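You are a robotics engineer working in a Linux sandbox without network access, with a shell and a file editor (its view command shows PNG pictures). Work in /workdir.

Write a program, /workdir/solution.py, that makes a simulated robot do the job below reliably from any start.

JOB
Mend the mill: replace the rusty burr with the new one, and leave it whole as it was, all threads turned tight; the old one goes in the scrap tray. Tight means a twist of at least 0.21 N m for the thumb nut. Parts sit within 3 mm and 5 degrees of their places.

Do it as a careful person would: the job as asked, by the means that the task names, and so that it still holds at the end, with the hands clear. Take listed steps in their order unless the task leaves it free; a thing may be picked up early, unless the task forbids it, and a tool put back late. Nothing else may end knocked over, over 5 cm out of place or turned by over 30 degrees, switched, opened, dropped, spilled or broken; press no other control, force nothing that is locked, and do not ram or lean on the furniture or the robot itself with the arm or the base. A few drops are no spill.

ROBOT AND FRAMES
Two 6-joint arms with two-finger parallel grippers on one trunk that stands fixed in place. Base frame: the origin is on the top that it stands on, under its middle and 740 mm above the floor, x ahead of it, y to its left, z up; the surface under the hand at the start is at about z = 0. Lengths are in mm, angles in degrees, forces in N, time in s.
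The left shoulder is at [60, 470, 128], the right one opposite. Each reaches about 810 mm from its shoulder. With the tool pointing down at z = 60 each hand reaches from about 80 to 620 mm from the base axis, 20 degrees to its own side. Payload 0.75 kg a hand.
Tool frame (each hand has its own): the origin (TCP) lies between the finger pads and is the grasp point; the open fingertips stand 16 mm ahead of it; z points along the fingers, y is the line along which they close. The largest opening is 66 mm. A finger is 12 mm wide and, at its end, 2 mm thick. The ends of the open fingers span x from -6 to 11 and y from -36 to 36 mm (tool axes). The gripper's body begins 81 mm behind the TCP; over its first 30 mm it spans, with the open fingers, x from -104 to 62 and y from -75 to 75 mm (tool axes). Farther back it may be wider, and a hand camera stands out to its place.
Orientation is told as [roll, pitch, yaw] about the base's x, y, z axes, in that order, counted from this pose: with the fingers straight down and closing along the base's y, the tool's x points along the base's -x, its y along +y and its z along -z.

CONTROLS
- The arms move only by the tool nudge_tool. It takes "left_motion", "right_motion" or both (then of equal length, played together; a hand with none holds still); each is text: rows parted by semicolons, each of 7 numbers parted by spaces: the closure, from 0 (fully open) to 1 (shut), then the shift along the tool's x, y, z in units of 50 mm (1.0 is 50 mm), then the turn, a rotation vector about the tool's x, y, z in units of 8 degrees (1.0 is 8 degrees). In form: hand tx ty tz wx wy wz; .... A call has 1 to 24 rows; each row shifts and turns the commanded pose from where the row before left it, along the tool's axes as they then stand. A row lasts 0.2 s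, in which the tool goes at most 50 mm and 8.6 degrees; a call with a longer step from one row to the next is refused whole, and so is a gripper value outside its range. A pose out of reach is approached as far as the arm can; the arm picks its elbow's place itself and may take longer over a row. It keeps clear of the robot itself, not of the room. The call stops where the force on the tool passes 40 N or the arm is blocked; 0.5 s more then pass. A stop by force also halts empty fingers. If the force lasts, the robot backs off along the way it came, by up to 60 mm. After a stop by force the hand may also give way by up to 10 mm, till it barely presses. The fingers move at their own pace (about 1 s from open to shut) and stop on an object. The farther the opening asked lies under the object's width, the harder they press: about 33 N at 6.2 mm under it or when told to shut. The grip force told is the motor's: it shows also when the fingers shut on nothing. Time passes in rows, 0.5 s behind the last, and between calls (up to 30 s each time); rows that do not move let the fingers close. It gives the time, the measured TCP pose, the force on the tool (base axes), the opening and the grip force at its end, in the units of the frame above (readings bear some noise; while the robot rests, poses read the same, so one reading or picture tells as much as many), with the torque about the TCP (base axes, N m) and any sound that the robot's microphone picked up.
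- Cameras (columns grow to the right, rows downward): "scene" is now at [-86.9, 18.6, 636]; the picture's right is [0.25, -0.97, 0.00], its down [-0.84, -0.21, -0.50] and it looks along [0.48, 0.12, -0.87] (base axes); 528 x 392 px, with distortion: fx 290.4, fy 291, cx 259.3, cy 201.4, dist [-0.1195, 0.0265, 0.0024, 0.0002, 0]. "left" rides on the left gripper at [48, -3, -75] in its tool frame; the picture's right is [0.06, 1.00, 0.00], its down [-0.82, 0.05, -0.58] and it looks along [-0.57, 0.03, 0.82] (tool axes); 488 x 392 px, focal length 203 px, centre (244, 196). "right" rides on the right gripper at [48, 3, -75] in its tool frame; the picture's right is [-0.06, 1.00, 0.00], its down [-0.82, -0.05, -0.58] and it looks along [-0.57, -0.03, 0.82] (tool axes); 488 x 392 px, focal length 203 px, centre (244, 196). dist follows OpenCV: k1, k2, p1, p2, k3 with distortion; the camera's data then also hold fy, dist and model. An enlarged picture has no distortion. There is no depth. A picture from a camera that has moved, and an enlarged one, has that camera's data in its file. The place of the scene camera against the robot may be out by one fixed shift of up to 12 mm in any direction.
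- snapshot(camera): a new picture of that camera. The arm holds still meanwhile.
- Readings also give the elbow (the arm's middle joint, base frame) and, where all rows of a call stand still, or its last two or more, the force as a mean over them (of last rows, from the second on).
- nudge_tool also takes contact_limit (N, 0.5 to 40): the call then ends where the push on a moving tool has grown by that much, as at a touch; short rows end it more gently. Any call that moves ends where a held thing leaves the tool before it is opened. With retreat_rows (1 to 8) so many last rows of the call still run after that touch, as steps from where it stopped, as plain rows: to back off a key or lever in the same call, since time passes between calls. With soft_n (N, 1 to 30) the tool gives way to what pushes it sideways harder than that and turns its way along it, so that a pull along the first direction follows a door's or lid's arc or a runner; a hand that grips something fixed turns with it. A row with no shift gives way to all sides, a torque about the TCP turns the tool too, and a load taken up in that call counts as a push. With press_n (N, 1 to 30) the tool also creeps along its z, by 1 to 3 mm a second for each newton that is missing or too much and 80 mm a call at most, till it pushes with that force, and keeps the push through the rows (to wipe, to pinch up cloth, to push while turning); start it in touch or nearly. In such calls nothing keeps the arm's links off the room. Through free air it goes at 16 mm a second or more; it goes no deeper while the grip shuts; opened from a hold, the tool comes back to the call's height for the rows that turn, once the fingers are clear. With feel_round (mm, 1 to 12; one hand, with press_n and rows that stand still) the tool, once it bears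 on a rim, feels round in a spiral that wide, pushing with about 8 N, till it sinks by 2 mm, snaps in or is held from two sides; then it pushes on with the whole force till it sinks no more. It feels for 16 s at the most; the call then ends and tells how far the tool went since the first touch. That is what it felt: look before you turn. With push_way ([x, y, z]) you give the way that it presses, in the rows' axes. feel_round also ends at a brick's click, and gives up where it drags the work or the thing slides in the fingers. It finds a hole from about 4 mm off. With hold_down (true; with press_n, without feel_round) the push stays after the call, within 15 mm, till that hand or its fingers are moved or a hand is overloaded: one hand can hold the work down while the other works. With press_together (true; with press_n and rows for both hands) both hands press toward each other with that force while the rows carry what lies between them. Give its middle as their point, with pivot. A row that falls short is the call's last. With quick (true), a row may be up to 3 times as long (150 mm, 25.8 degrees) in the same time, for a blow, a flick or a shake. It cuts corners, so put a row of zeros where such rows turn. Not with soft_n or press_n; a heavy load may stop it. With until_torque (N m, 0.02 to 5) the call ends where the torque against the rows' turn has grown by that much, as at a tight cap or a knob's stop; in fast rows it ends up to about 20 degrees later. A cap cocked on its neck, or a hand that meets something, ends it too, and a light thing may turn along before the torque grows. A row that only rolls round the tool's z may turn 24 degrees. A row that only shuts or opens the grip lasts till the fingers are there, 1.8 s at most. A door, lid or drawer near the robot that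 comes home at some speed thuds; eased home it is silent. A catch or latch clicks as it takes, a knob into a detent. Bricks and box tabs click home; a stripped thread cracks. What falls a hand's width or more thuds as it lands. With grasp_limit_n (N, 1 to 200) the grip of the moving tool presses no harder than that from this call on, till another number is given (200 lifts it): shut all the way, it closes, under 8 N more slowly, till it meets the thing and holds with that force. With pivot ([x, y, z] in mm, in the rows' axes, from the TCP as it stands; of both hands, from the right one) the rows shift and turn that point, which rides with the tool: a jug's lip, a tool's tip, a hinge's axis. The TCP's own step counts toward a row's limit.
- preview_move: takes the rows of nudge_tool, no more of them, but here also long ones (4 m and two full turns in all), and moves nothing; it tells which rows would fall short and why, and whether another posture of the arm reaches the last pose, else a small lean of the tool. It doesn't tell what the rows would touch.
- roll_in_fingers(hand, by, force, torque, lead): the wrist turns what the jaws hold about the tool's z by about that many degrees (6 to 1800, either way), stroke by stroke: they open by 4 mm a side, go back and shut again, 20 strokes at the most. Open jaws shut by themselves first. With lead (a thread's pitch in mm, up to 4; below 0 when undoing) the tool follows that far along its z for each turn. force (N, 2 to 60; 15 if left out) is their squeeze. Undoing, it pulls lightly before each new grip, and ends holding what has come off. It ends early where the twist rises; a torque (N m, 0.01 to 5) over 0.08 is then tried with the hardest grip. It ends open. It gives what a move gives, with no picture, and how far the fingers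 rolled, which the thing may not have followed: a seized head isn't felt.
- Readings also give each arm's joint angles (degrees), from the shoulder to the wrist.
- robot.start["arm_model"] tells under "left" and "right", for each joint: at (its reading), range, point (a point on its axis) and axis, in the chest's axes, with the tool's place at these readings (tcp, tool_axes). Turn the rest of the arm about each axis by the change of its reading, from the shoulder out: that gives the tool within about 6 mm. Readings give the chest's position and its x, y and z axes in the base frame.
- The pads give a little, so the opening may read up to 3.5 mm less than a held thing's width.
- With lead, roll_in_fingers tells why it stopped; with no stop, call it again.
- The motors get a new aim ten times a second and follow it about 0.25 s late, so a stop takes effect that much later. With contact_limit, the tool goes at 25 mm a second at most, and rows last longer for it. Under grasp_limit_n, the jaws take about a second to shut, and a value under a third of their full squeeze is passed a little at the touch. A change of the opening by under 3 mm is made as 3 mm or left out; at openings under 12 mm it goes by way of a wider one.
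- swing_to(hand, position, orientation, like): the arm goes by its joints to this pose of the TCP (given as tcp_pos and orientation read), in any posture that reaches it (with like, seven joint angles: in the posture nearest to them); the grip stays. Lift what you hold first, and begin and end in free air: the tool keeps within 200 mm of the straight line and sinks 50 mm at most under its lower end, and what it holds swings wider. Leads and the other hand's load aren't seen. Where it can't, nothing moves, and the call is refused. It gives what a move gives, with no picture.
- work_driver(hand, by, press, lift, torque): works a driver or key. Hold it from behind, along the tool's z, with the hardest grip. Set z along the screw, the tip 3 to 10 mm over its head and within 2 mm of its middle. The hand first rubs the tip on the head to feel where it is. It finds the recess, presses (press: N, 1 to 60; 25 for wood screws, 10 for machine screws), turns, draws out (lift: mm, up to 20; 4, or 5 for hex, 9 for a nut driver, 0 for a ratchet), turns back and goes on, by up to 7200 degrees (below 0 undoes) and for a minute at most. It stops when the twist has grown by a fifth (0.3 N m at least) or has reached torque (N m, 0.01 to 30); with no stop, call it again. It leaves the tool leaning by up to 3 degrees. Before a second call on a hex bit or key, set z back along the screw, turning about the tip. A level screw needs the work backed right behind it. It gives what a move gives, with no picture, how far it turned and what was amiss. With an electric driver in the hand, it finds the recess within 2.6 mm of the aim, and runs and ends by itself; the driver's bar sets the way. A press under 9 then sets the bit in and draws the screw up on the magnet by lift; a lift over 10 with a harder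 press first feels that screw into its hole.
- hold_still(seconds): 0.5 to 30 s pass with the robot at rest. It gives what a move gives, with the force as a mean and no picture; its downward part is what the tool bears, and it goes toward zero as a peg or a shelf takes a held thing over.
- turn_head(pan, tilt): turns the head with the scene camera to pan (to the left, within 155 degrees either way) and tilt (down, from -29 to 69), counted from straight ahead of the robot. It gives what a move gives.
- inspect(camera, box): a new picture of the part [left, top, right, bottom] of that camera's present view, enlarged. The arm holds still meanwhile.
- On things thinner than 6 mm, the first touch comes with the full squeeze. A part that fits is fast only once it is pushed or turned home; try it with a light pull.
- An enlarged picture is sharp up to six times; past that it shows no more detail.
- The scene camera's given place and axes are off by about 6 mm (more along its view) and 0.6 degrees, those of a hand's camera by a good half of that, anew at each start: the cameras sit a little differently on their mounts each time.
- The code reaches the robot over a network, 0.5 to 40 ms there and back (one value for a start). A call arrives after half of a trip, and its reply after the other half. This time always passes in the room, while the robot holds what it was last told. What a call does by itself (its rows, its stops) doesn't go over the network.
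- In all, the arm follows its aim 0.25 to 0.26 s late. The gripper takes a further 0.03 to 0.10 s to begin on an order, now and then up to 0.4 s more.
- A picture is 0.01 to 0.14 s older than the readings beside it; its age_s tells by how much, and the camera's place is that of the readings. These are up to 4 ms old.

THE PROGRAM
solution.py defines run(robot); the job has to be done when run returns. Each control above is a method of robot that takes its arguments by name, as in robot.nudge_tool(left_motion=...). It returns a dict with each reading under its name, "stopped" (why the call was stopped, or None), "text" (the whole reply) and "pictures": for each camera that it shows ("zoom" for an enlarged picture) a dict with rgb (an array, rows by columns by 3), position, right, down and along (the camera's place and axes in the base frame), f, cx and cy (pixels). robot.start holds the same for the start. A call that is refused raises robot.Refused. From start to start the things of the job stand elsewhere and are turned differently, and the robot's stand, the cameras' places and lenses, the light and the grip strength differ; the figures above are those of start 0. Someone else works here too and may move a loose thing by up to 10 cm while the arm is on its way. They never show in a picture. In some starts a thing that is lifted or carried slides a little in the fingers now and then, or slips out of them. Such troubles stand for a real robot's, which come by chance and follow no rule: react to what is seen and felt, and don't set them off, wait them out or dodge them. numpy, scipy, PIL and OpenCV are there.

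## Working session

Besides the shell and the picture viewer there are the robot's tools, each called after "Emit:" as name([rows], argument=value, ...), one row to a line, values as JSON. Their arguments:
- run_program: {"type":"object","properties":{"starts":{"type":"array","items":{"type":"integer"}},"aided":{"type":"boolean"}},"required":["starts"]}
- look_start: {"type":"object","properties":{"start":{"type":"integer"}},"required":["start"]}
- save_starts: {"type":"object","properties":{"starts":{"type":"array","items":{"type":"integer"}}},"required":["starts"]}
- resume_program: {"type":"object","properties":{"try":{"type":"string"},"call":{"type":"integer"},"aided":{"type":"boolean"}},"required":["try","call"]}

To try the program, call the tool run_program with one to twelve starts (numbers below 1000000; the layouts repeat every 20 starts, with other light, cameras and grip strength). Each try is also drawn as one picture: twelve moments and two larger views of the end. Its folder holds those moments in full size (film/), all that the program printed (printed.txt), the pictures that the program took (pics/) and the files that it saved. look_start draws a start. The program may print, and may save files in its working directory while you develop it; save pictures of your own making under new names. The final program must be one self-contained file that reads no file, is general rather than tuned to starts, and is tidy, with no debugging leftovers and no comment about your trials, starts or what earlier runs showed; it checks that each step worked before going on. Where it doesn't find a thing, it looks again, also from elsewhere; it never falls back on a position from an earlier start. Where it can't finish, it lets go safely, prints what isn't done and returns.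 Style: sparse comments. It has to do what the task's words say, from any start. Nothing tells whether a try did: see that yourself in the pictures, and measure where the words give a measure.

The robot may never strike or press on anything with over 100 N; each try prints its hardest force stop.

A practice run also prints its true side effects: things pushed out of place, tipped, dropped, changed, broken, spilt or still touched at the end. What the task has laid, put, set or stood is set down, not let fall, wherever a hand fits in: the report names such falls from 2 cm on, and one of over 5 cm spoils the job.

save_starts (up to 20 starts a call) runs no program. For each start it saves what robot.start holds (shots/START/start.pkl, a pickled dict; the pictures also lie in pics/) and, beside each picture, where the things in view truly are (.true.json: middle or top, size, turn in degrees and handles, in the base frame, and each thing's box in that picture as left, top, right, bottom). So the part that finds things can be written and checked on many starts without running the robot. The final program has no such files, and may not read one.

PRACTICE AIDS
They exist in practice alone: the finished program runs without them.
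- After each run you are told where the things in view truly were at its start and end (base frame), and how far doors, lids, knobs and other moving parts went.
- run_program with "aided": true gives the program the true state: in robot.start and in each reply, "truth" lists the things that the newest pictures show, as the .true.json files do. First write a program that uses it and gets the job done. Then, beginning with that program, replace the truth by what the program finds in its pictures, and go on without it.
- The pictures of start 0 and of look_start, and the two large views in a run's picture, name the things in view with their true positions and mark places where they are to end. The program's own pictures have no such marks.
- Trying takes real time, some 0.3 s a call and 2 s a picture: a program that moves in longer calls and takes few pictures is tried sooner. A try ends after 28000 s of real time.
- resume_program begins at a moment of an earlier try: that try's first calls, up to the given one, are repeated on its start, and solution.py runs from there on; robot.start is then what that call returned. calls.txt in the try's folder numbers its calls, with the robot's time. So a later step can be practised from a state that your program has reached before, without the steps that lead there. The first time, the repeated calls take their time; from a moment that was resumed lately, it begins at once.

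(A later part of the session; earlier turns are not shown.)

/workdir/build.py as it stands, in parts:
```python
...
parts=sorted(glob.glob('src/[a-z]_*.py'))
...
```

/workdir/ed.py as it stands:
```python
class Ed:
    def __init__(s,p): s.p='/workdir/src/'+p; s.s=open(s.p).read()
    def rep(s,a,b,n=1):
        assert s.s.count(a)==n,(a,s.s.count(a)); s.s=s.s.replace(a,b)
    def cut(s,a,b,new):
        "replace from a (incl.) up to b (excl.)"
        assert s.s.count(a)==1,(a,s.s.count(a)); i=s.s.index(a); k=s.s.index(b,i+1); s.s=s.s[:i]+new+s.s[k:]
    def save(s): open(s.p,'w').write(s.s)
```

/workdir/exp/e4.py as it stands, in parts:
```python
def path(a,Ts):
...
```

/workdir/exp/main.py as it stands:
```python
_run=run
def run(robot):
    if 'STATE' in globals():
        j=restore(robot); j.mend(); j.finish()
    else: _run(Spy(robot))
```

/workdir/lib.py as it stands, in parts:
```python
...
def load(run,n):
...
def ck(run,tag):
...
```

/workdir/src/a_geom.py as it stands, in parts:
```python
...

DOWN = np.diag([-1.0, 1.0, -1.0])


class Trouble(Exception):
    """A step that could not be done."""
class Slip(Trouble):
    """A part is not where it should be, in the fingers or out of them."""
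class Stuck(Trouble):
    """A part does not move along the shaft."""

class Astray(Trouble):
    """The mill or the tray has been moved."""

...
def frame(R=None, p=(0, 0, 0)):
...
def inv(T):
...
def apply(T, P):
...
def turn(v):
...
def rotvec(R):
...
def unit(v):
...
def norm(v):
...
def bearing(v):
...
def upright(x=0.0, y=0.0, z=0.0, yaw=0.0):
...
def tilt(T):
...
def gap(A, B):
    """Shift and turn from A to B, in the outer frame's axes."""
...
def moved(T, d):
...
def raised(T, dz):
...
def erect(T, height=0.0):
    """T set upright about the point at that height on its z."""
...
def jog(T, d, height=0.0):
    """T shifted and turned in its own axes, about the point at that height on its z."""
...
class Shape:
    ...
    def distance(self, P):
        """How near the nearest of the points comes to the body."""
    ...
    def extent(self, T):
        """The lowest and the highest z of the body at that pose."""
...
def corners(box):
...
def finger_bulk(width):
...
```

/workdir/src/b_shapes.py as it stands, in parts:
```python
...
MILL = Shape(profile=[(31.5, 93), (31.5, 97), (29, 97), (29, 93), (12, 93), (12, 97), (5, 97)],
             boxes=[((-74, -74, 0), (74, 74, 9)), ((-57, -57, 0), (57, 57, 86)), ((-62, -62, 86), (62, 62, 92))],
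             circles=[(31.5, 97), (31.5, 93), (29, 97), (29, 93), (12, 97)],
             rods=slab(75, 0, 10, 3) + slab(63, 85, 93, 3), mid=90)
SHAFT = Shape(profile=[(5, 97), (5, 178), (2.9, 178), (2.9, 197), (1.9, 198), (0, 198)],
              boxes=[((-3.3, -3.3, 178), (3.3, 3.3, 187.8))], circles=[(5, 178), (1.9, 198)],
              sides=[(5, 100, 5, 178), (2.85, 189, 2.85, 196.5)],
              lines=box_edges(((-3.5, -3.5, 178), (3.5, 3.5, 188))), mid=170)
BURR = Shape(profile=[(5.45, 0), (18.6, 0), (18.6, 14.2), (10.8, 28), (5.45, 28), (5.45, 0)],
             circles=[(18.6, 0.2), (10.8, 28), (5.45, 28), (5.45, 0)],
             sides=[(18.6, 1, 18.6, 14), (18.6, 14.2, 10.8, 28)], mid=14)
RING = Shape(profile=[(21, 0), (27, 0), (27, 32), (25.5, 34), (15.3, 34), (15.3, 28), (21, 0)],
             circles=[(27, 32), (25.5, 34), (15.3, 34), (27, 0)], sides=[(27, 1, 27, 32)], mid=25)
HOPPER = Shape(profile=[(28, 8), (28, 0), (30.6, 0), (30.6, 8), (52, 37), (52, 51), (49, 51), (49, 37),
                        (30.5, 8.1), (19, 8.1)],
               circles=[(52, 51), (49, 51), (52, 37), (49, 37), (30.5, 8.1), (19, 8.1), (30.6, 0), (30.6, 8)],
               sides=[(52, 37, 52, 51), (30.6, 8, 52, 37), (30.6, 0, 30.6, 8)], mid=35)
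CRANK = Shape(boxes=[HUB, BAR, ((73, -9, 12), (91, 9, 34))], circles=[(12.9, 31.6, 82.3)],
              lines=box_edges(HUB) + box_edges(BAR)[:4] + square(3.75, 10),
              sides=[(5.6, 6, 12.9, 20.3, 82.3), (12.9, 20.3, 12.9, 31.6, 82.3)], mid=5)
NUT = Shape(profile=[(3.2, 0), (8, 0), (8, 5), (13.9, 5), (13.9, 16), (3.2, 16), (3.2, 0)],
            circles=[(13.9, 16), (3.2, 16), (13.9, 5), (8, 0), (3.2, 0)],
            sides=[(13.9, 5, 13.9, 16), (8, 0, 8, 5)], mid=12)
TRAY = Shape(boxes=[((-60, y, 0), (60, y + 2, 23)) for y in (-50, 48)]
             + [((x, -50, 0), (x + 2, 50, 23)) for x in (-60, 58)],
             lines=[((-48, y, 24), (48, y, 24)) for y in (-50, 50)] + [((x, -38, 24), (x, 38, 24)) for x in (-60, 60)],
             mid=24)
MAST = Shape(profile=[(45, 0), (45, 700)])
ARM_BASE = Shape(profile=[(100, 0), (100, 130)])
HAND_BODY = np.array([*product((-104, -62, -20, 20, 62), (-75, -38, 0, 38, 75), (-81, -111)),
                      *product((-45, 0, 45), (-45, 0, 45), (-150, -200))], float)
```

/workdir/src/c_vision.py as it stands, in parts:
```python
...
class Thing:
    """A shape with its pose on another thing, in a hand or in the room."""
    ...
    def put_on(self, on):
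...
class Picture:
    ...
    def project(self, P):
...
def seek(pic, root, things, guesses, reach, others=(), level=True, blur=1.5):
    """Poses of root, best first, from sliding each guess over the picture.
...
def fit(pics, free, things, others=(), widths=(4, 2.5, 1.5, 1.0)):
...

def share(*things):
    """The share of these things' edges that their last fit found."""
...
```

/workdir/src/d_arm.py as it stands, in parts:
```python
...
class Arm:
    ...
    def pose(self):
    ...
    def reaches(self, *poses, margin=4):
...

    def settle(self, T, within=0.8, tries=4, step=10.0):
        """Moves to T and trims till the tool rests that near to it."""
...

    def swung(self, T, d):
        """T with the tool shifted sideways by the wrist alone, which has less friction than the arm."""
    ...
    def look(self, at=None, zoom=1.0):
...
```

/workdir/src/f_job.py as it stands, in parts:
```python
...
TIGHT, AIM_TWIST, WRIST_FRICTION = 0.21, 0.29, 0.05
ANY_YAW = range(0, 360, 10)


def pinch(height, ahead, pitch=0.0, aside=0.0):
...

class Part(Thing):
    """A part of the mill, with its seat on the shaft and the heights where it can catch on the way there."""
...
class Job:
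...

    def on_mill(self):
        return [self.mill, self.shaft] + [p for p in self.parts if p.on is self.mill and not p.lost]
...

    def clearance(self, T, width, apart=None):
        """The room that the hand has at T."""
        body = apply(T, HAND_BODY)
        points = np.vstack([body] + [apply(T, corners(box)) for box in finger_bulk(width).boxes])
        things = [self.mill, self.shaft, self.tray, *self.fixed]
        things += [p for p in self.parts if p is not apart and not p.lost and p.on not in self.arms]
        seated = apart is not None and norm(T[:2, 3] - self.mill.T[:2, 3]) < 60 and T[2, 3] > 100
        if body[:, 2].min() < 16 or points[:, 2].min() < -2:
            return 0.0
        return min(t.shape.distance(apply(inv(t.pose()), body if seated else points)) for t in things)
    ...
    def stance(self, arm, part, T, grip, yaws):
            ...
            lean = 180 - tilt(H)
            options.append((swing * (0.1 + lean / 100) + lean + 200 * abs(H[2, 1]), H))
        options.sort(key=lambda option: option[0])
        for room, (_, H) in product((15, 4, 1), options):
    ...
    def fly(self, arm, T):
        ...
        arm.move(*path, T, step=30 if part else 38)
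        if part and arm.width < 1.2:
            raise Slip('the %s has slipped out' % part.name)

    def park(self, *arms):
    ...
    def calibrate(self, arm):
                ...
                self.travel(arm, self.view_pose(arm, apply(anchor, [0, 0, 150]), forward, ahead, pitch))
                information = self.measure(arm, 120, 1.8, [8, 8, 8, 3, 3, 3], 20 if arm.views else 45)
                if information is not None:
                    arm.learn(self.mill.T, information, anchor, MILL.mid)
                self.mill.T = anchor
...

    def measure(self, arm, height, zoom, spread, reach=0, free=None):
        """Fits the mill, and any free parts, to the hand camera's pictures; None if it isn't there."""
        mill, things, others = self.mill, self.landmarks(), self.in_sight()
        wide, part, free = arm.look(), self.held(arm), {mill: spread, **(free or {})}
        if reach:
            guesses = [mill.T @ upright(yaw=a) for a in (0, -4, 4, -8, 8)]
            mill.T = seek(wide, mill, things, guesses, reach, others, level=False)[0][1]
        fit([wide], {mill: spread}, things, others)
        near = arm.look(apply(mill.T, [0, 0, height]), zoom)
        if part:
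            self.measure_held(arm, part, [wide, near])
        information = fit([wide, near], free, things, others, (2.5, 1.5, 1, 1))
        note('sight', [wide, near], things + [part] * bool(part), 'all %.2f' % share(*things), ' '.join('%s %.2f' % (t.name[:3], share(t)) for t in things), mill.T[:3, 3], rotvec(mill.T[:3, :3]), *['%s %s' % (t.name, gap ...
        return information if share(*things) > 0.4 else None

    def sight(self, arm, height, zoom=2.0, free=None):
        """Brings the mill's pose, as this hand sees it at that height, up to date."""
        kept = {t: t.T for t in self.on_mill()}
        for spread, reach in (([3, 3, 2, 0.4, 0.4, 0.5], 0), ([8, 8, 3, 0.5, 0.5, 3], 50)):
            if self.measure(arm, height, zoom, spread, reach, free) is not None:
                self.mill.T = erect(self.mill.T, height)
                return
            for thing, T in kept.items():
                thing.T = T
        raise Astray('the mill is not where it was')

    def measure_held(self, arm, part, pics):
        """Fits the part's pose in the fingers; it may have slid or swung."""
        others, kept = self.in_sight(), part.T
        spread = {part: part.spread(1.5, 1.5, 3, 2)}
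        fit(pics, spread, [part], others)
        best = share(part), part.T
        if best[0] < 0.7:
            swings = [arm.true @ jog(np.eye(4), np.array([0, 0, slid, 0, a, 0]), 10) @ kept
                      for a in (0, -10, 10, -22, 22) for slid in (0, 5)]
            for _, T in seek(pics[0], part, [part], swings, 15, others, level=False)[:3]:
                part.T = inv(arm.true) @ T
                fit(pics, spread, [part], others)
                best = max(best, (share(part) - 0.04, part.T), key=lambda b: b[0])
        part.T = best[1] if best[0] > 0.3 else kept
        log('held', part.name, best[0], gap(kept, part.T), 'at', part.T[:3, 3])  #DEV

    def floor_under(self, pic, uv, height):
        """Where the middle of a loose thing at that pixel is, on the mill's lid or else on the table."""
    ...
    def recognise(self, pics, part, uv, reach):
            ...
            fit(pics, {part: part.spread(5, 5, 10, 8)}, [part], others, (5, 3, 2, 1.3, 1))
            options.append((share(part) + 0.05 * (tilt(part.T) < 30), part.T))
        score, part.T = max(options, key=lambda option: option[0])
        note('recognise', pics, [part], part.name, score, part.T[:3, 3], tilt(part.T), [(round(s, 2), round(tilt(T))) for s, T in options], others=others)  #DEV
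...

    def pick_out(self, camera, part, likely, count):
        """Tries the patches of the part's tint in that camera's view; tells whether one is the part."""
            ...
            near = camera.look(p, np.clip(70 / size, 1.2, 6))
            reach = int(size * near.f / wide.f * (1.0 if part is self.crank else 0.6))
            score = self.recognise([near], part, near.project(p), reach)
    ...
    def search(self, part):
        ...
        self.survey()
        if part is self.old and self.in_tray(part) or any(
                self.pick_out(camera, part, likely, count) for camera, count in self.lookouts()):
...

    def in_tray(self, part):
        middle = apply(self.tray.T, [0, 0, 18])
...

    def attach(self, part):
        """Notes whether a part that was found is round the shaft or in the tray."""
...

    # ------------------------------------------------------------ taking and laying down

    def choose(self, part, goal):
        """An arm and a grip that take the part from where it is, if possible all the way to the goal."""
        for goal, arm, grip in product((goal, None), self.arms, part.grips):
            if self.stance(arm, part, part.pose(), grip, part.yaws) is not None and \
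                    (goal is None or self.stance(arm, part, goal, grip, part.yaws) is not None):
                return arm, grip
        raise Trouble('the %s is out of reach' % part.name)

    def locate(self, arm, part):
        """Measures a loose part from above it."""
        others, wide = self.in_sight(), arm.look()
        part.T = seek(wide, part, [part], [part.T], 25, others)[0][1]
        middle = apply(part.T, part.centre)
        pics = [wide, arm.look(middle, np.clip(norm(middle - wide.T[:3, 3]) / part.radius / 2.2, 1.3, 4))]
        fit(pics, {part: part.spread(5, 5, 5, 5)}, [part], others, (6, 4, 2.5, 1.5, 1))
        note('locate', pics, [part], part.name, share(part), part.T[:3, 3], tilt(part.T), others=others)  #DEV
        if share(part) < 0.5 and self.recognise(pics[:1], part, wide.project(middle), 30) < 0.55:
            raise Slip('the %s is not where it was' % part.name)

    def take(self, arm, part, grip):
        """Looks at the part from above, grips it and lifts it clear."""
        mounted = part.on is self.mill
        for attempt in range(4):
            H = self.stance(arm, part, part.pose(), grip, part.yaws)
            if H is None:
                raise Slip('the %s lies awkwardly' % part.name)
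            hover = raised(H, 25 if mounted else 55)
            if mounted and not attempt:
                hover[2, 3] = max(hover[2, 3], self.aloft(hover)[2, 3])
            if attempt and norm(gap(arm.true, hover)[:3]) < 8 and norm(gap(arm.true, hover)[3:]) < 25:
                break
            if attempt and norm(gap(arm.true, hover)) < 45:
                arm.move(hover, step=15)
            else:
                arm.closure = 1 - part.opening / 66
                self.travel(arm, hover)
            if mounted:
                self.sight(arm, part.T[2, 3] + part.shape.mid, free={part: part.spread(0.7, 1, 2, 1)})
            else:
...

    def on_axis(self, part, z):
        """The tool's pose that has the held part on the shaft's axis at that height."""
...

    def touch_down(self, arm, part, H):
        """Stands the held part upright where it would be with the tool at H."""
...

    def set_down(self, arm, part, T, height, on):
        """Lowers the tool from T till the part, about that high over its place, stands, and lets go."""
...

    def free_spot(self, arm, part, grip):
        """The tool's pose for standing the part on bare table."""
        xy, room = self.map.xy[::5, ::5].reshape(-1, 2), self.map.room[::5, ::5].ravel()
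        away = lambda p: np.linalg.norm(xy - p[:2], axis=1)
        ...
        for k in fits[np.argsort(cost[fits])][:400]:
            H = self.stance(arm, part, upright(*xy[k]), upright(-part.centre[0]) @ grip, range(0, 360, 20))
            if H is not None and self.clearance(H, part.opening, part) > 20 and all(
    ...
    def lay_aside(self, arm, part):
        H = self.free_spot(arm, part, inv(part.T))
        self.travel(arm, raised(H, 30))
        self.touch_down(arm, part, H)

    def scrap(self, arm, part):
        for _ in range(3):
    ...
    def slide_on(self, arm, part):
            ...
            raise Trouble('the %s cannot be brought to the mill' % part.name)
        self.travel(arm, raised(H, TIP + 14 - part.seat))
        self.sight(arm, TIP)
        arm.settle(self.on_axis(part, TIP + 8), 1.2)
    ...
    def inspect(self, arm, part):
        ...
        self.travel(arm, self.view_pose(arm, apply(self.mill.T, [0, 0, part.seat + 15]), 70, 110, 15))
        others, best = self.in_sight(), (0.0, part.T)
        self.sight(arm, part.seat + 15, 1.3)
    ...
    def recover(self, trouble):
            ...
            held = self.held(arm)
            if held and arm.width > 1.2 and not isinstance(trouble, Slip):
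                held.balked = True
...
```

```bash
cd /workdir && cp -r src src_old3 && cat > /tmp/e1.py <<'E'
from ed import Ed
e=Ed('a_geom.py')
e.rep('''class Astray(Trouble):''','''class Awkward(Trouble):
    """A part needs another grip than the one that was chosen."""


class Astray(Trouble):''')
e.rep('DOWN = np.diag([-1.0, 1.0, -1.0])\n','DOWN = np.diag([-1.0, 1.0, -1.0])\nUP = np.array([0.0, 0.0, 1.0])\n')
e.save()

e=Ed('c_vision.py')
e.rep('''def share(*things):''','''def refine(pics, free, things, others=(), widths=(4, 2.5, 1.5, 1.0)):
    """Like fit, but also from nearer and farther off, as edges that lie close together can be mixed up."""
    root, results = next(iter(free)), []
    base = np.eye(4) if root.on is None else root.on.pose()
    eye = apply(inv(base), pics[0].T[:3, 3])

    def attempt(poses, depth, widths):
        for thing, T in zip(free, poses):
            thing.T = T
        root.T = moved(root.T, depth * (apply(root.T, [0, 0, root.shape.mid]) - eye))
        information = fit(pics, free, things, others, widths)
        results.append((share(*things), [t.T for t in free], [t.matches for t in things], information))

    start = [t.T for t in free]
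    attempt(start, 0, widths)
    for poses, depth in [(start, 0)] + [(results[0][1], depth) for depth in (-0.018, 0.018, -0.036, 0.036)]:
        attempt(poses, depth, (1.5, 1, 1))
    _, poses, matches, information = max(results, key=lambda result: result[0])
    for thing, T in zip(free, poses):
        thing.T = T
    for thing, found in zip(things, matches):
        thing.matches = found
    return information


def share(*things):''')
e.save()

e=Ed('d_arm.py')
e.cut('    def settle(self','    def swung','''    def arrived(self, within):
        miss = self.miss()
        return max(norm(miss[:2]), abs(miss[2]) / 2, norm(miss[3:])) < within

    def settle(self, T, within=0.8, tries=4, step=10.0):
        """Moves to T and trims till the tool rests that near to it."""
        for _ in range(tries):
            self.move(T, step=step)
            if self.arrived(within):
                break

''')
e.save()

e=Ed('f_job.py')
e.cut('class Part(Thing):','    def on_mill(self)','''def fan(height, ahead, pitches=range(-175, 180, 10), aside=0.0):
    return [pinch(height, ahead, pitch, aside) for pitch in pitches]


class Part(Thing):
    """A part of the mill, with its seat on the shaft and the heights where it can catch on the way there.

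    Its holds are pairs of a width and grips: the first for working with it, the others for picking it up anyhow.
    """

    def __init__(self, name, shape, tint, radius, seat, gates, spare, holds, yaws=ANY_YAW):
        super().__init__(name, shape, upright(z=seat))
        self.tint, self.radius, self.seat, self.gates = tint, radius, seat, gates
        self.spare, self.holds, self.yaws = spare, holds, yaws
        self.width, self.rest, self.lean, self.play = holds[0][0], seat, 0, 2.7
        self.centre = np.array([0, 0, shape.mid]) if yaws is ANY_YAW else np.array([41.0, 0, 5])
        self.lost = self.handled = self.balked = False
        self.blocked, self.absent = [], []

    @property
    def opening(self):
        return min(66, self.width + self.spare)

    def seated(self):
        lean = 8 if self.name == 'crank' else 5
        return (norm(self.T[:2, 3]) < self.play and self.seat - 4 < self.T[2, 3] < self.rest + 2.8
                and tilt(self.T) < lean and (self.yaws is ANY_YAW or abs(bearing(self.T[:3, 0])) < 10))

    def fallen(self):
        return tilt(self.pose()) > 33

    def laying(self, grip):
        """The tool's pose for setting the part down at the origin from that grip, leaning as planned."""
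        turns = [turn(side * self.lean * grip[:3, 1]) for side in (1, -1)]
        T = max((frame(R, -R @ self.centre) for R in turns), key=lambda T: tilt(T @ grip))
        return raised(T, -self.shape.extent(T)[0]) @ grip

    def spread(self, shift, height, lean, turning):
        return [shift, shift, height, lean, lean, 0 if self.yaws is ANY_YAW else turning]


def make_parts():
    burr = 19, 97, (TIP, 188, 178), 13, [(37, fan(10, 11, (33, 40, 47))), (37, fan(10, 10))]
    ring = [(52.5, fan(22, 5, (25, 35, 45))), (52.5, fan(17, 7))]
    hopper = [(3.5, fan(44, 9, [0], -50.5) + fan(44, 9, [0], 50.5)),
              (3.5, fan(46, 10, range(-50, 51, 10), -50.5) + fan(46, 10, range(-50, 51, 10), 50.5)),
              (61, fan(4, 11, range(115, 250, 10)))]
    crank = [(20, [upright(yaw=yaw) @ pinch(5, 11.5) for yaw in (0, 180)]),
             (25.5, [upright(82.3, yaw=yaw) @ grip for yaw in (90, 270) for grip in fan(26, 8)])]
    nut = [(26.5, [pinch(10.5, 7.5)]), (26.5, fan(10.5, 7.5)), (26.5, fan(9, 12.5))]
    return [Part('rusty burr', BURR, RUST, *burr), Part('new burr', BURR, STEEL, *burr),
            Part('ring burr', RING, STEEL, 27, 93, (97,), 14, ring),
            Part('hopper', HOPPER, BRASS, 52, 119, (127,), 20, hopper),
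            Part('crank', CRANK, IRON, 55, 178, (TIP, 188), 18, crank, (0,)),
            Part('thumb nut', NUT, BRASS, 14, 188, (TIP,), 17, nut)]


class Job:
    def __init__(self, robot):
        self.robot, self.head = robot, Head(robot)
        self.arms = [Arm(robot, 'left'), Arm(robot, 'right')]
        self.mill = Thing('mill', MILL, np.eye(4))
        self.shaft = Thing('shaft', SHAFT, np.eye(4), self.mill)
        self.tray = Thing('scrap tray', TRAY, np.eye(4))
        self.fixed = [Thing('mast', MAST, np.eye(4))]
        self.fixed += [Thing('arm base', ARM_BASE, upright(*arm.shoulder[:2])) for arm in self.arms]
        self.parts = self.old, self.new, self.ring, self.hopper, self.crank, self.nut = make_parts()
        for part in self.parts:
            part.on = self.mill
        self.nut.rest = THREAD_START
        self.new.on, self.new.lost = None, True
        self.threaded = self.tight = True
        self.checked, self.map, self.part = False, None, None

''')
e.rep('''        if body[:, 2].min() < 16 or points[:, 2].min() < -2:
            return 0.0''','''        floor = min(0, apart.shape.extent(apart.pose())[0]) if apart else 0
        if body[:, 2].min() < floor + 16 or points[:, 2].min() < floor - 2:
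            return 0.0''')
e.rep('''            options.append((swing * (0.1 + lean / 100) + lean + 200 * abs(H[2, 1]), H))
''','''            cost = swing * (0.1 + lean / 100) + lean + 200 * abs(H[2, 1])
            cost += 150 * sum(abs(H[:3, 1] @ way) > 0.8 for way in part.blocked)
            cost += 0.4 * norm(gap(arm.true, H)[3:]) * (norm(gap(arm.true, H)[:3]) < 130)
            if lean < 72 and abs(H[2, 1]) < 0.5:
                options.append((cost, H))
''')
e.rep('''        if part and arm.width < 1.2:
            raise Slip('the %s has slipped out' % part.name)
''','''        if part:
            self.check_held(arm, part)

    def check_held(self, arm, part):
        """A thin wall leaves too small an opening to tell by, so then it looks."""
        if arm.width < 1.5 and not (part.width < 6 and self.measure_held(arm, part, [arm.look()])):
            raise Slip('the %s is not in the fingers' % part.name)
''')
e.rep('''                information = self.measure(arm, 120, 1.8, [8, 8, 8, 3, 3, 3], 20 if arm.views else 45)
                if information is not None:
''','''                information = self.measure(arm, 120, 1.8, [8, 8, 8, 3, 3, 3], 20 if arm.views else 45)[1]
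                if information is not None:
''')
e.cut('    def measure(self, arm, height','    def floor_under','''    def measure(self, arm, height, zoom, spread, reach=0, free=None):
        """Fits the mill, and any free parts, to new pictures; their information is None if it isn't there."""
        mill, things, others = self.mill, self.landmarks(), self.in_sight()
        wide, part, kept = arm.look(), self.held(arm), self.mill.T
        if reach:
            guesses = [mill.T @ upright(yaw=a) for a in (0, -4, 4, -8, 8)]
            mill.T = seek(wide, mill, things, guesses, reach, others, level=False)[0][1]
            fit([wide], {mill: spread}, things, others)
        pics = [wide, arm.look(apply(mill.T, [0, 0, height]), zoom)]
        if part and not self.measure_held(arm, part, pics):
            mill.T = kept
            raise Stuck('the %s has shifted in the fingers' % part.name)
        information = refine(pics, {mill: spread, **(free or {})}, things, others, (6, 4, 2.5, 1.5, 1, 1))
        note('sight', pics, things + [part] * bool(part), 'all %.2f' % share(*things), ' '.join('%s %.2f' % (t.name[:3], share(t)) for t in things), mill.T[:3, 3], rotvec(mill.T[:3, :3]), *['%s %s' % (t.name, gap(np.eye(4), t.T).round(1)) for t in free or ()], others=others)  #DEV
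        return pics, information if share(*things) > 0.4 else None

    def sight(self, arm, height, zoom=2.0, free=None):
        """Brings the mill's pose, as this hand sees it at that height, up to date; gives the pictures."""
        kept = {t: t.T for t in self.on_mill()}
        for spread, reach in ((NEARLY, 0), ([8, 8, 3, 0.5, 0.5, 3], 50)):
            pics, information = self.measure(arm, height, zoom, spread, reach, free)
            if information is not None and (reach or share(*self.landmarks()) > 0.55):
                self.mill.T = erect(self.mill.T, height)
                return pics
            for thing, T in kept.items():
                thing.T = T
        raise Astray('the mill is not where it was')

    def measure_held(self, arm, part, pics):
        """Fits the part's pose in the fingers, where it may have slid or swung; tells whether it is there."""
        others, kept = self.in_sight(), part.T
        spread = {part: part.spread(1.5, 1.5, 3, 2)}
        refine(pics, spread, [part], others)
        best = share(part), part.T
        if best[0] < 0.7:
            shifted = [raised(arm.true, -slid) @ jog(np.eye(4), np.array([0, 0, 0, 0, swing, 0]), 10) @ kept
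                       for swing, slid in product((0, -10, 10, -22, 22, -40, 40), (0, 6, 12, 18))]
            for _, T in seek(pics[0], part, [part], shifted, 12, others, level=False)[:4]:
                part.T = inv(arm.true) @ T
                refine(pics, spread, [part], others)
                best = max(best, (share(part) - 0.03, part.T), key=lambda b: b[0])
        part.T = best[1] if best[0] > 0.42 else kept
        log('held', part.name, best[0], gap(kept, part.T), 'at', part.T[:3, 3])  #DEV
        return best[0] > 0.42

''')
e.rep("ANY_YAW = range(0, 360, 10)\n","ANY_YAW = range(0, 360, 10)\nNEARLY = [3, 3, 2, 0.4, 0.4, 0.5]\n")
e.rep('''            options.append((share(part) + 0.05 * (tilt(part.T) < 30), part.T))
''','''            options.append((share(part) + 0.05 * (tilt(part.T) < 30) - self.doubt(part), part.T))
''')
e.rep('''    def pick_out(self''','''    def doubt(self, part):
        """What speaks against a loose part at its pose: another thing is there, or a closer look didn't show it."""
        middle = apply(part.T, part.centre)
        taken = any(t.shape.distance(apply(inv(t.pose()), [middle])) < 3 for t in self.in_sight()[:-2] if t is not part)
        return 0.3 * (taken and not self.round_shaft(part)) + 0.12 * sum(norm(p - middle) < 25 for p in part.absent)

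    def round_shaft(self, part):
        bore = min(r for r, _ in part.shape.profile or [(4, 0)])
        return norm(apply(inv(self.mill.T) @ part.pose(), [0, 0, part.shape.mid])[:2]) < bore + 3 and not part.fallen()

    def pick_out(self''')
e.rep("reach = int(size * near.f / wide.f * (1.0 if part is self.crank else 0.6))","reach = int(size * near.f / wide.f)")
e.cut('''        if part is self.old and self.in_tray(part) or any(''','    def in_tray','''        if not (part is self.old and self.in_tray(part) or any(
                self.pick_out(camera, part, likely, count) for camera, count in self.lookouts())):
            raise Trouble('the %s was not found' % part.name)
        middle = apply(part.T, part.centre)
        if self.round_shaft(part):
            self.calibrate(self.arms[0])
            if not self.inspect(self.arms[0], part):
                part.absent.append(middle)
            return
        part.lost = False
        if part is self.old and (np.abs(apply(inv(self.tray.T), middle)) < [48, 38, 35]).all():
            part.put_on(self.tray)

''')
e.cut('    def attach(self, part):','    def on_axis','''    # ------------------------------------------------------------ taking and laying down

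    def choose(self, part, goal):
        """An arm and a grip that take the part to the goal, or else to a better place and posture on the table."""
        (part.width, grips), pose, part.lean = part.holds[0], part.pose(), 0
        for goal, arm, grip in product((goal, None), self.arms, () if part.fallen() else grips):
            if self.stance(arm, part, pose, grip, part.yaws) is not None and \\
                    (goal is None or self.stance(arm, part, goal, grip, part.yaws) is not None):
                return arm, grip, False
        for part.lean, (part.width, grips) in product((0, 12, 22, 90), part.holds[1:] if part.on is None else ()):
            options = []
            for grip, arm in product(grips, self.arms):
                end = part.laying(grip)
                H = self.stance(arm, part, pose, grip, part.yaws) if self.over_floor(end, part.opening, 1) else None
                if H is not None:
                    options.append(((180 - tilt(H)) ** 2 + (180 - tilt(end)) ** 2 + 400 * self.arms.index(arm), arm, grip))
            if options:
                return (*min(options, key=lambda option: option[0])[1:], True)
        part.absent.append(apply(pose, part.centre))
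        part.lost = True
        raise Awkward('the %s is out of reach' % part.name)

    def locate(self, arm, part):
        """Measures a loose part from above it."""
        others, wide, expected = self.in_sight(), arm.look(), apply(part.T, part.centre)
        part.T = seek(wide, part, [part], [part.T], 25, others)[0][1]
        for again in (False, True):
            middle = apply(part.T, part.centre)
            pics = [wide, arm.look(middle, np.clip(norm(middle - wide.T[:3, 3]) / part.radius / 2.2, 1.3, 4))]
            refine(pics, {part: part.spread(5, 5, 5, 5)}, [part], others, (6, 4, 2.5, 1.5, 1))
            note('locate', pics, [part], part.name, share(part), part.T[:3, 3], tilt(part.T), others=others)  #DEV
            if share(part) > (0.5 if again else 0.58):
                return
            if again or self.recognise([wide], part, wide.project(expected), 90) < 0.5:
                part.absent.append(expected)
                part.lost = True
                raise Awkward('the %s is not where it was' % part.name)

    def take(self, arm, part, grip):
        """Looks at the part from above, grips it and lifts it clear."""
        mounted, fallen = part.on is self.mill, part.fallen()
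        for attempt in range(5):
            H = self.stance(arm, part, part.pose(), grip, part.yaws)
            if H is None or part.fallen() != fallen or attempt == 4:
                raise Awkward('the %s needs another grip' % part.name)
            way = unit(UP - H[:3, 2]) if fallen else UP
            hover = moved(H, (25 if mounted else 55) * way)
            if mounted and not attempt:
                hover[2, 3] = max(hover[2, 3], self.aloft(hover)[2, 3])
            away = gap(arm.true, hover)
            if attempt and norm(away[:3]) < 8 and norm(away[3:]) < 25:
                break
            arm.closure = 1 - part.opening / 66
            if attempt and norm(away) < 45:
                arm.move(hover, step=15)
            else:
                self.travel(arm, hover)
            if mounted:
                self.sight(arm, part.T[2, 3] + part.shape.mid, free={part: part.spread(0.7, 1, 2, 1)})
            else:
                self.locate(arm, part)
        self.close_in(arm, part, H, way)
        arm.grip(0)
        tlog(part)  #DEV
        if not part.width - 4 < arm.width < part.width + 3:
            raise Slip('the fingers missed the %s' % part.name)
        part.put_on(arm)
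        part.handled, part.blocked, part.absent = True, [], []
        part.T[1, 3] = inv(grip)[1, 3]
        if mounted:
            self.draw_off(arm, part)
        else:
            arm.move(raised(arm.true, 30), step=10)
        self.check_held(arm, part)

    def close_in(self, arm, part, H, way):
        """Brings the open fingers round the part, stopping just short of what they touch."""
        arm.move(moved(H, 14 * way), step=10)
        drag, short = max(arm.force[2], 3), 0.0
        if not arm.arrived(1.2):
            arm.settle(moved(H, 14 * way), 1.2, 3)
        for _ in range(4):
            arm.move(raised(H, short), step=6)
            if arm.force[2] > drag + 4 or arm.miss()[2] > 4.5:
                short += 1.5 + max(0, arm.miss()[2] - 1)
                log('touch', part.name, short, arm.force, arm.miss())  #DEV
            elif arm.arrived(1.0):
                break
            if short > 5:
                part.blocked.append(H[:3, 1])
                arm.move(moved(H, 40 * way), step=10)
                raise Awkward('something is in the way of the fingers at the %s' % part.name)

''')
e.rep('''    def clearance(self, T, width, apart=None):
        """The room that the hand has at T."""
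        body = apply(T, HAND_BODY)
        points = np.vstack([body] + [apply(T, corners(box)) for box in finger_bulk(width).boxes])
''','''    def over_floor(self, T, width, floor):
        return apply(T, HAND_BODY)[:, 2].min() > floor + 16 and finger_bulk(width).extent(T)[0] > floor - 2

    def clearance(self, T, width, apart=None):
        """The room that the hand has at T."""
        if not self.over_floor(T, width, min(0, apart.shape.extent(apart.pose())[0]) if apart else 0):
            return 0.0
        body = apply(T, HAND_BODY)
        points = np.vstack([body] + [apply(T, corners(box)) for box in finger_bulk(width).boxes])
''')
e.rep('''        floor = min(0, apart.shape.extent(apart.pose())[0]) if apart else 0
        if body[:, 2].min() < floor + 16 or points[:, 2].min() < floor - 2:
            return 0.0
''','')
e.cut('    def touch_down(self','    def set_down','''    def touch_down(self, arm, part, H, floor=0.0):
        """Sets the held part down where it would be with the tool at H."""
        middle, place = apply(part.pose(), part.centre), apply(H @ part.T, part.centre)
        self.measure_held(arm, part, [arm.look(), arm.look(middle, 2 if part.radius < 30 else 1.3)])
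        for part.lean in (part.lean, 12, 22, 32, 90):
            end = part.laying(inv(part.T))
            end = upright(*place[:2], floor, bearing(H[:3, 1]) - bearing(end[:3, 1])) @ end
            if self.over_floor(end, part.opening, -3) and arm.reaches(end, margin=0):
                H = end
                break
        arm.settle(raised(H, 11), 1.5, 2)
        self.set_down(arm, part, raised(H, 11), 11, None)
        if part.lean < 45:
            part.T = erect(part.T)
            part.T[2, 3] = floor

''')
e.rep('''    def free_spot(self, arm, part, grip):
        """The tool's pose for standing the part on bare table."""
''','''    def free_spot(self, arm, part):
        """The tool's pose for setting the held part down on bare table."""
''')
e.rep("upright(*xy[k]), upright(-part.centre[0]) @ grip, range(0, 360, 20))","upright(*xy[k]), part.laying(inv(part.T)), range(0, 360, 20))")
e.rep("H = self.free_spot(arm, part, inv(part.T))","H = self.free_spot(arm, part)")
e.rep('''        self.touch_down(arm, part, H)
        self.attach(part)
''','''        self.touch_down(arm, part, H, 4)
        part.put_on(self.tray)
''')
e.cut('''        others, best = self.in_sight(), (0.0, part.T)''','''        note('inspect\'''','''        height, others, best = part.seat + 15, self.in_sight(), (0.0, part.T)
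        pics = self.sight(arm, height, 1.8 if part.radius < 30 else 1.3)
        heights = (THREAD_START, part.seat, TIP) if part is self.nut else (part.seat, *part.gates)
        for z, yaw in product(heights, [0] if part.yaws is ANY_YAW else range(0, 360, 10)):
            part.T = upright(z=z, yaw=yaw)
            fit(pics, {part: part.spread(2, 2, 4, 4)}, [part], others, (5, 3, 2, 1.3, 1))
            best = max(best, (share(part), part.T), key=lambda b: b[0])
            if best[0] > 0.7:
                break
        part.T, part.lost = best[1], best[0] < 0.5
        if not part.lost:
            refine(pics, {self.mill: NEARLY}, self.landmarks(), self.in_sight())
            refine(pics, {part: part.spread(2, 2, 4, 4)}, [part], self.in_sight())
            self.mill.T = erect(self.mill.T, height)
''')
e.rep('''part.name, best[0], gap(np.eye(4), part.T), part.seated(), others=others)''','''part.name, best[0], share(part), gap(np.eye(4), part.T), part.seated(), others=others)''')
e.rep('''            part.T[2, 3] = part.seat
        return not part.lost''','''            part.T[2, 3] = part.seat
        elif not part.lost and not part.seated():
            part.play += 0.5
            part.T[:2, 3] *= max(1, part.play / max(norm(part.T[:2, 3]), 0.1)) if False else 1
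        return not part.lost''')
e.rep('''        elif not part.lost and not part.seated():
            part.play += 0.5
            part.T[:2, 3] *= max(1, part.play / max(norm(part.T[:2, 3]), 0.1)) if False else 1
''','')
e.rep('''        arm, grip = self.choose(part, self.goal(part))
        self.calibrate(arm)
''','''        part.balked = False
        arm, grip, part.balked = self.choose(part, self.goal(part))
        self.calibrate(arm)
''')
e.rep('''            self.part = part = self.parts[1 + len(kept)]
            part.balked = False
            self.fetch(part)
''','''            self.fetch(self.parts[1 + len(kept)])
''')
e.rep('''        if isinstance(trouble, Astray):
            return self.survey()
''','''        if isinstance(trouble, Awkward):
            return
        if isinstance(trouble, Astray):
            return self.survey()
''')
e.rep("if held and arm.width > 1.2 and not isinstance(trouble, Slip):","if held and not isinstance(trouble, Slip):")
e.save()
E
PYTHONPATH=. python3 /tmp/e1.py && python3 build.py exp/main.py && grep -n "def goal" -A22 src/f_job.py
```

```text
779:    def goal(self, part):
780-        """Where the part goes next; None is the bare table."""
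781-        if part is self.old:
782-            return raised(self.tray.T, 4)
783-        below = [p for p in self.on_mill()[2:] if p is not part]
784-        ready = below == self.kept()[:len(below)] and part is self.parts[1 + len(below)] and self.old.on is self.tray
785-        return self.mill.T @ upright(z=part.seat) if ready and not part.balked else None
786-
787-    def fetch(self, part):
788-        self.part = part
789-        part.balked = False
790-        arm, grip, part.balked = self.choose(part, self.goal(part))
791-        self.calibrate(arm)
792-        self.take(arm, part, grip)
793-
794-    def deliver(self, arm, part):
795-        self.part, goal = part, self.goal(part)
796-        if goal is None or self.stance(arm, part, goal, inv(part.T), part.yaws) is None:
797-            self.lay_aside(arm, part)
798-        elif part is self.old:
799-            self.scrap(arm, part)
800-        else:
801-            self.slide_on(arm, part)
```

```bash
cd /workdir && cat > /tmp/e2.py <<'E'
from ed import Ed
e=Ed('f_job.py')
e.rep("seat, 0, 2.7","seat, 0, 2.4")
e.rep('''        self.travel(arm, raised(H, TIP + 14 - part.seat))
''','''        part.play += 0.4
        self.travel(arm, raised(H, TIP + 14 - part.seat))
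''')
e.save()
E
PYTHONPATH=. python3 /tmp/e2.py; cat > t11.py <<'E'
from lib import *
import sys,time
rng=np.random.default_rng(0)
SH={'mill':MILL,'shaft':SHAFT,'rusty burr':BURR,'new burr':BURR,'ring burr':RING,'hopper':HOPPER,'crank':CRANK,'thumb nut':NUT}
R=[]
for run in sorted(glob.glob('runs/030_*')):
  for p in sorted(glob.glob(run+'/n*_0_sight.jpg'))[::2]:
    k=int(os.path.basename(p)[1:4]); r=load(run,k)
    if run.endswith('9') and 60<k<108: continue
    mill=Thing('mill',MILL,r['poses']['mill']); things=[mill]; others=list(r['fingers'])
    for nm,T in r['things'][1:]:
        rel=inv(mill.T)@T
        if nm=='shaft' or norm(rel[:2,3])<5 and abs(rel[2,3]-{'rusty burr':97,'new burr':97,'ring burr':93,'hopper':119,'crank':178,'thumb nut':191}[nm])<5: things.append(Thing(nm,SH[nm],rel,mill))
    for nm,T in r['others']:
        if nm in SH and nm not in [t.name for t in things]:
            rel=inv(mill.T)@T
            others.append(Thing(nm,SH[nm],rel,mill) if norm(rel[:2,3])<3 and rel[2,3]<125 else Thing(nm,SH[nm],T))
    T0=jog(mill.T,rng.normal(size=6)*[2.5,2.5,1.5,.3,.3,.4],100); res=[]
    for mode in range(4):
        mill.T=T0
        if mode in(0,1): fit(r['P'][:1],{mill:NEARLY},things,others)
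        if mode==0: fit(r['P'],{mill:NEARLY},things,others,(2.5,1.5,1,1))
        if mode==1: refine(r['P'],{mill:NEARLY},things,others,(2.5,1.5,1,1))
        if mode==2: refine(r['P'],{mill:NEARLY},things,others,(6,4,2.5,1.5,1,1))
        if mode==3: refine(r['P'],{mill:NEARLY},things,others,(8,6,4,3,2,1.5,1,1))
        res.append((share(*things),apply(mill.T,[0,0,150])))
    b=max(res,key=lambda x:x[0]); R.append([[b[0]-x[0],norm(b[1]-x[1])] for x in res])
R=np.array(R); print(len(R),'bad(>1mm)',(R[:,:,1]>1).sum(0),'share loss>.03',(R[:,:,0]>.03).sum(0),R[:,:,0].max(0))
E
python3 t11.py
```

```text
119 bad(>1mm) [9 1 3 0] share loss>.03 [6 0 2 0] [0.13 0.   0.34 0.  ]
```

```bash
cd /workdir && sed -i 's/things, others, (6, 4, 2.5, 1.5, 1, 1))/things, others, (8, 6, 4, 3, 2, 1.5, 1, 1))/' src/f_job.py && python3 build.py exp/main.py && cat > t14.py <<'E'
from lib import *
import time
# offline check of choose for fallen parts
j=ck('runs/030_start12','step311')
new=make_parts()
for p,q in zip(j.parts,new):
    for k,v in q.__dict__.items():
        if k not in('T','on','lost','handled','rest','matches'): setattr(p,k,v)
for part,tilts in ((j.ring,(0,90,180)),(j.hopper,(60,180)),(j.nut,(90,180)),(j.crank,(90,-90)),(j.old,(90,120,180))):
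    kept=part.T,part.on; part.on=None
    for t in tilts:
        res=[]; t0=time.time()
        for yaw in range(0,360,45):
            R=turn([0,0,yaw])@turn([t,0,0]); T=frame(R,np.array([330,220,0])-R@part.centre); part.T=raised(T,-part.shape.extent(T)[0]); part.lost=False
            try:
                arm,grip,b=j.choose(part,None); H=j.stance(arm,part,part.T,grip,part.yaws)
                res.append('%s%d:%d>%d'%(arm.hand[0],part.lean,180-tilt(H),180-tilt(part.laying(grip))))
            except Trouble as e: res.append('-')
        print(part.name,t,res,'%.1fs'%((time.time()-t0)/8))
    part.T,part.on=kept; part.lost=False
E
python3 t14.py
```

```text
ring burr 0 ['l0:25>24', 'l0:24>24', 'l0:24>24', 'l0:24>24', 'l0:24>24', 'l0:24>24', 'l0:24>24', 'l0:24>24'] 2.1s
ring burr 90 ['l0:35>54', 'l12:24>53', 'l0:35>54', 'l0:54>35', 'l0:35>54', 'l12:26>53', 'l0:35>54', 'l0:54>35'] 0.4s
ring burr 180 ['l90:54>35', 'l90:54>35', 'l90:54>35', 'l90:54>35', 'l90:54>35', 'l90:54>35', 'l90:54>35', 'l90:54>35'] 1.9s
hopper 60 ['l0:29>30', 'l0:19>39', 'l0:29>30', 'l0:29>30', 'l0:29>30', 'l0:29>30', 'l0:29>30', 'l0:29>30'] 3.2s
hopper 180 ['l90:45>45', 'l90:44>45', 'l90:45>45', 'l90:45>45', 'l90:45>45', 'l90:45>45', 'l90:45>45', 'l90:45>45'] 6.3s
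thumb nut 90 ['l12:35>43', 'l12:24>53', 'l12:35>43', 'l0:54>35', 'l12:35>43', 'l12:26>53', 'l12:35>43', 'l12:35>43'] 0.4s
thumb nut 180 ['l90:35>55', 'l90:35>55', 'l90:34>55', 'l90:35>55', 'l90:35>55', 'l90:35>55', 'l90:35>55', 'l90:35>55'] 1.6s
crank 90 ['l0:35>54', 'l12:24>53', 'l0:35>54', 'l0:35>54', 'l0:35>54', 'l12:24>53', 'l0:35>54', 'l12:35>43'] 0.1s
crank -90 ['l0:35>54', 'l22:24>43', 'l0:35>54', 'l0:35>54', 'l0:35>54', 'l12:24>53', 'l0:35>54', 'l0:35>54'] 0.1s
rusty burr 90 ['l12:35>43', 'l12:24>53', 'l12:35>43', 'l0:54>35', 'l12:35>43', 'l12:26>53', 'l12:35>43', 'l0:54>35'] 0.4s
rusty burr 120 ['l90:14>15', 'l90:14>15', 'l90:14>15', 'l90:14>15', 'l90:14>15', 'l90:14>15', 'l90:14>15', 'l90:14>15'] 1.9s
rusty burr 180 ['l90:54>35', 'l90:54>35', 'l90:54>35', 'l90:54>35', 'l90:54>35', 'l90:54>35', 'l90:54>35', 'l90:54>35'] 1.9s
```

```bash
cd /workdir && python3 - <<'E'
import json,glob
for s in range(20):
    f=glob.glob('shots/%d/pics/*scene.true.json'%s)[0]; d=json.load(open(f))
    things=d['things'] if isinstance(d,dict) and 'things' in d else d
    print(s,[(t['name'][-8:],[int(v) for v in t['centre']],int(t['yaw']),[int(v) for v in t['size']] if 'mill'!=t['name'][-4:] else '') for t in things if t['name'] not in('new burr','ring burr','bean hopper','mill crank','thumb nut','rusty burr','spare part board','mill scrap')])
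E
cat > t15.py <<'E'
from lib import *
out=[]
for run in ('runs/030_start12','runs/030_start9','runs/030_start3'):
    tag=sorted(glob.glob(run+'/ck_step*.bin'),key=lambda p:int(p.split('step')[1][:-4]))[2].split('ck_')[1][:-4]
    j=ck(run,tag); m=j.map
    im=np.dstack([m.bare*120+(m.room>45)*100,m.top*120,m.seen*80]).astype(np.uint8)[::-1,::-1]
    pic=j.head.view.rgb[:,:,::-1]
    out.append(np.hstack([cv2.resize(im,(697,392),interpolation=cv2.INTER_NEAREST),pic]))
cv2.imwrite('pics/m.png',np.vstack(out))
E
python3 t15.py
```

```text
Traceback (most recent call last):
  File "<stdin>", line 5, in <module>
KeyError: 'yaw'
```

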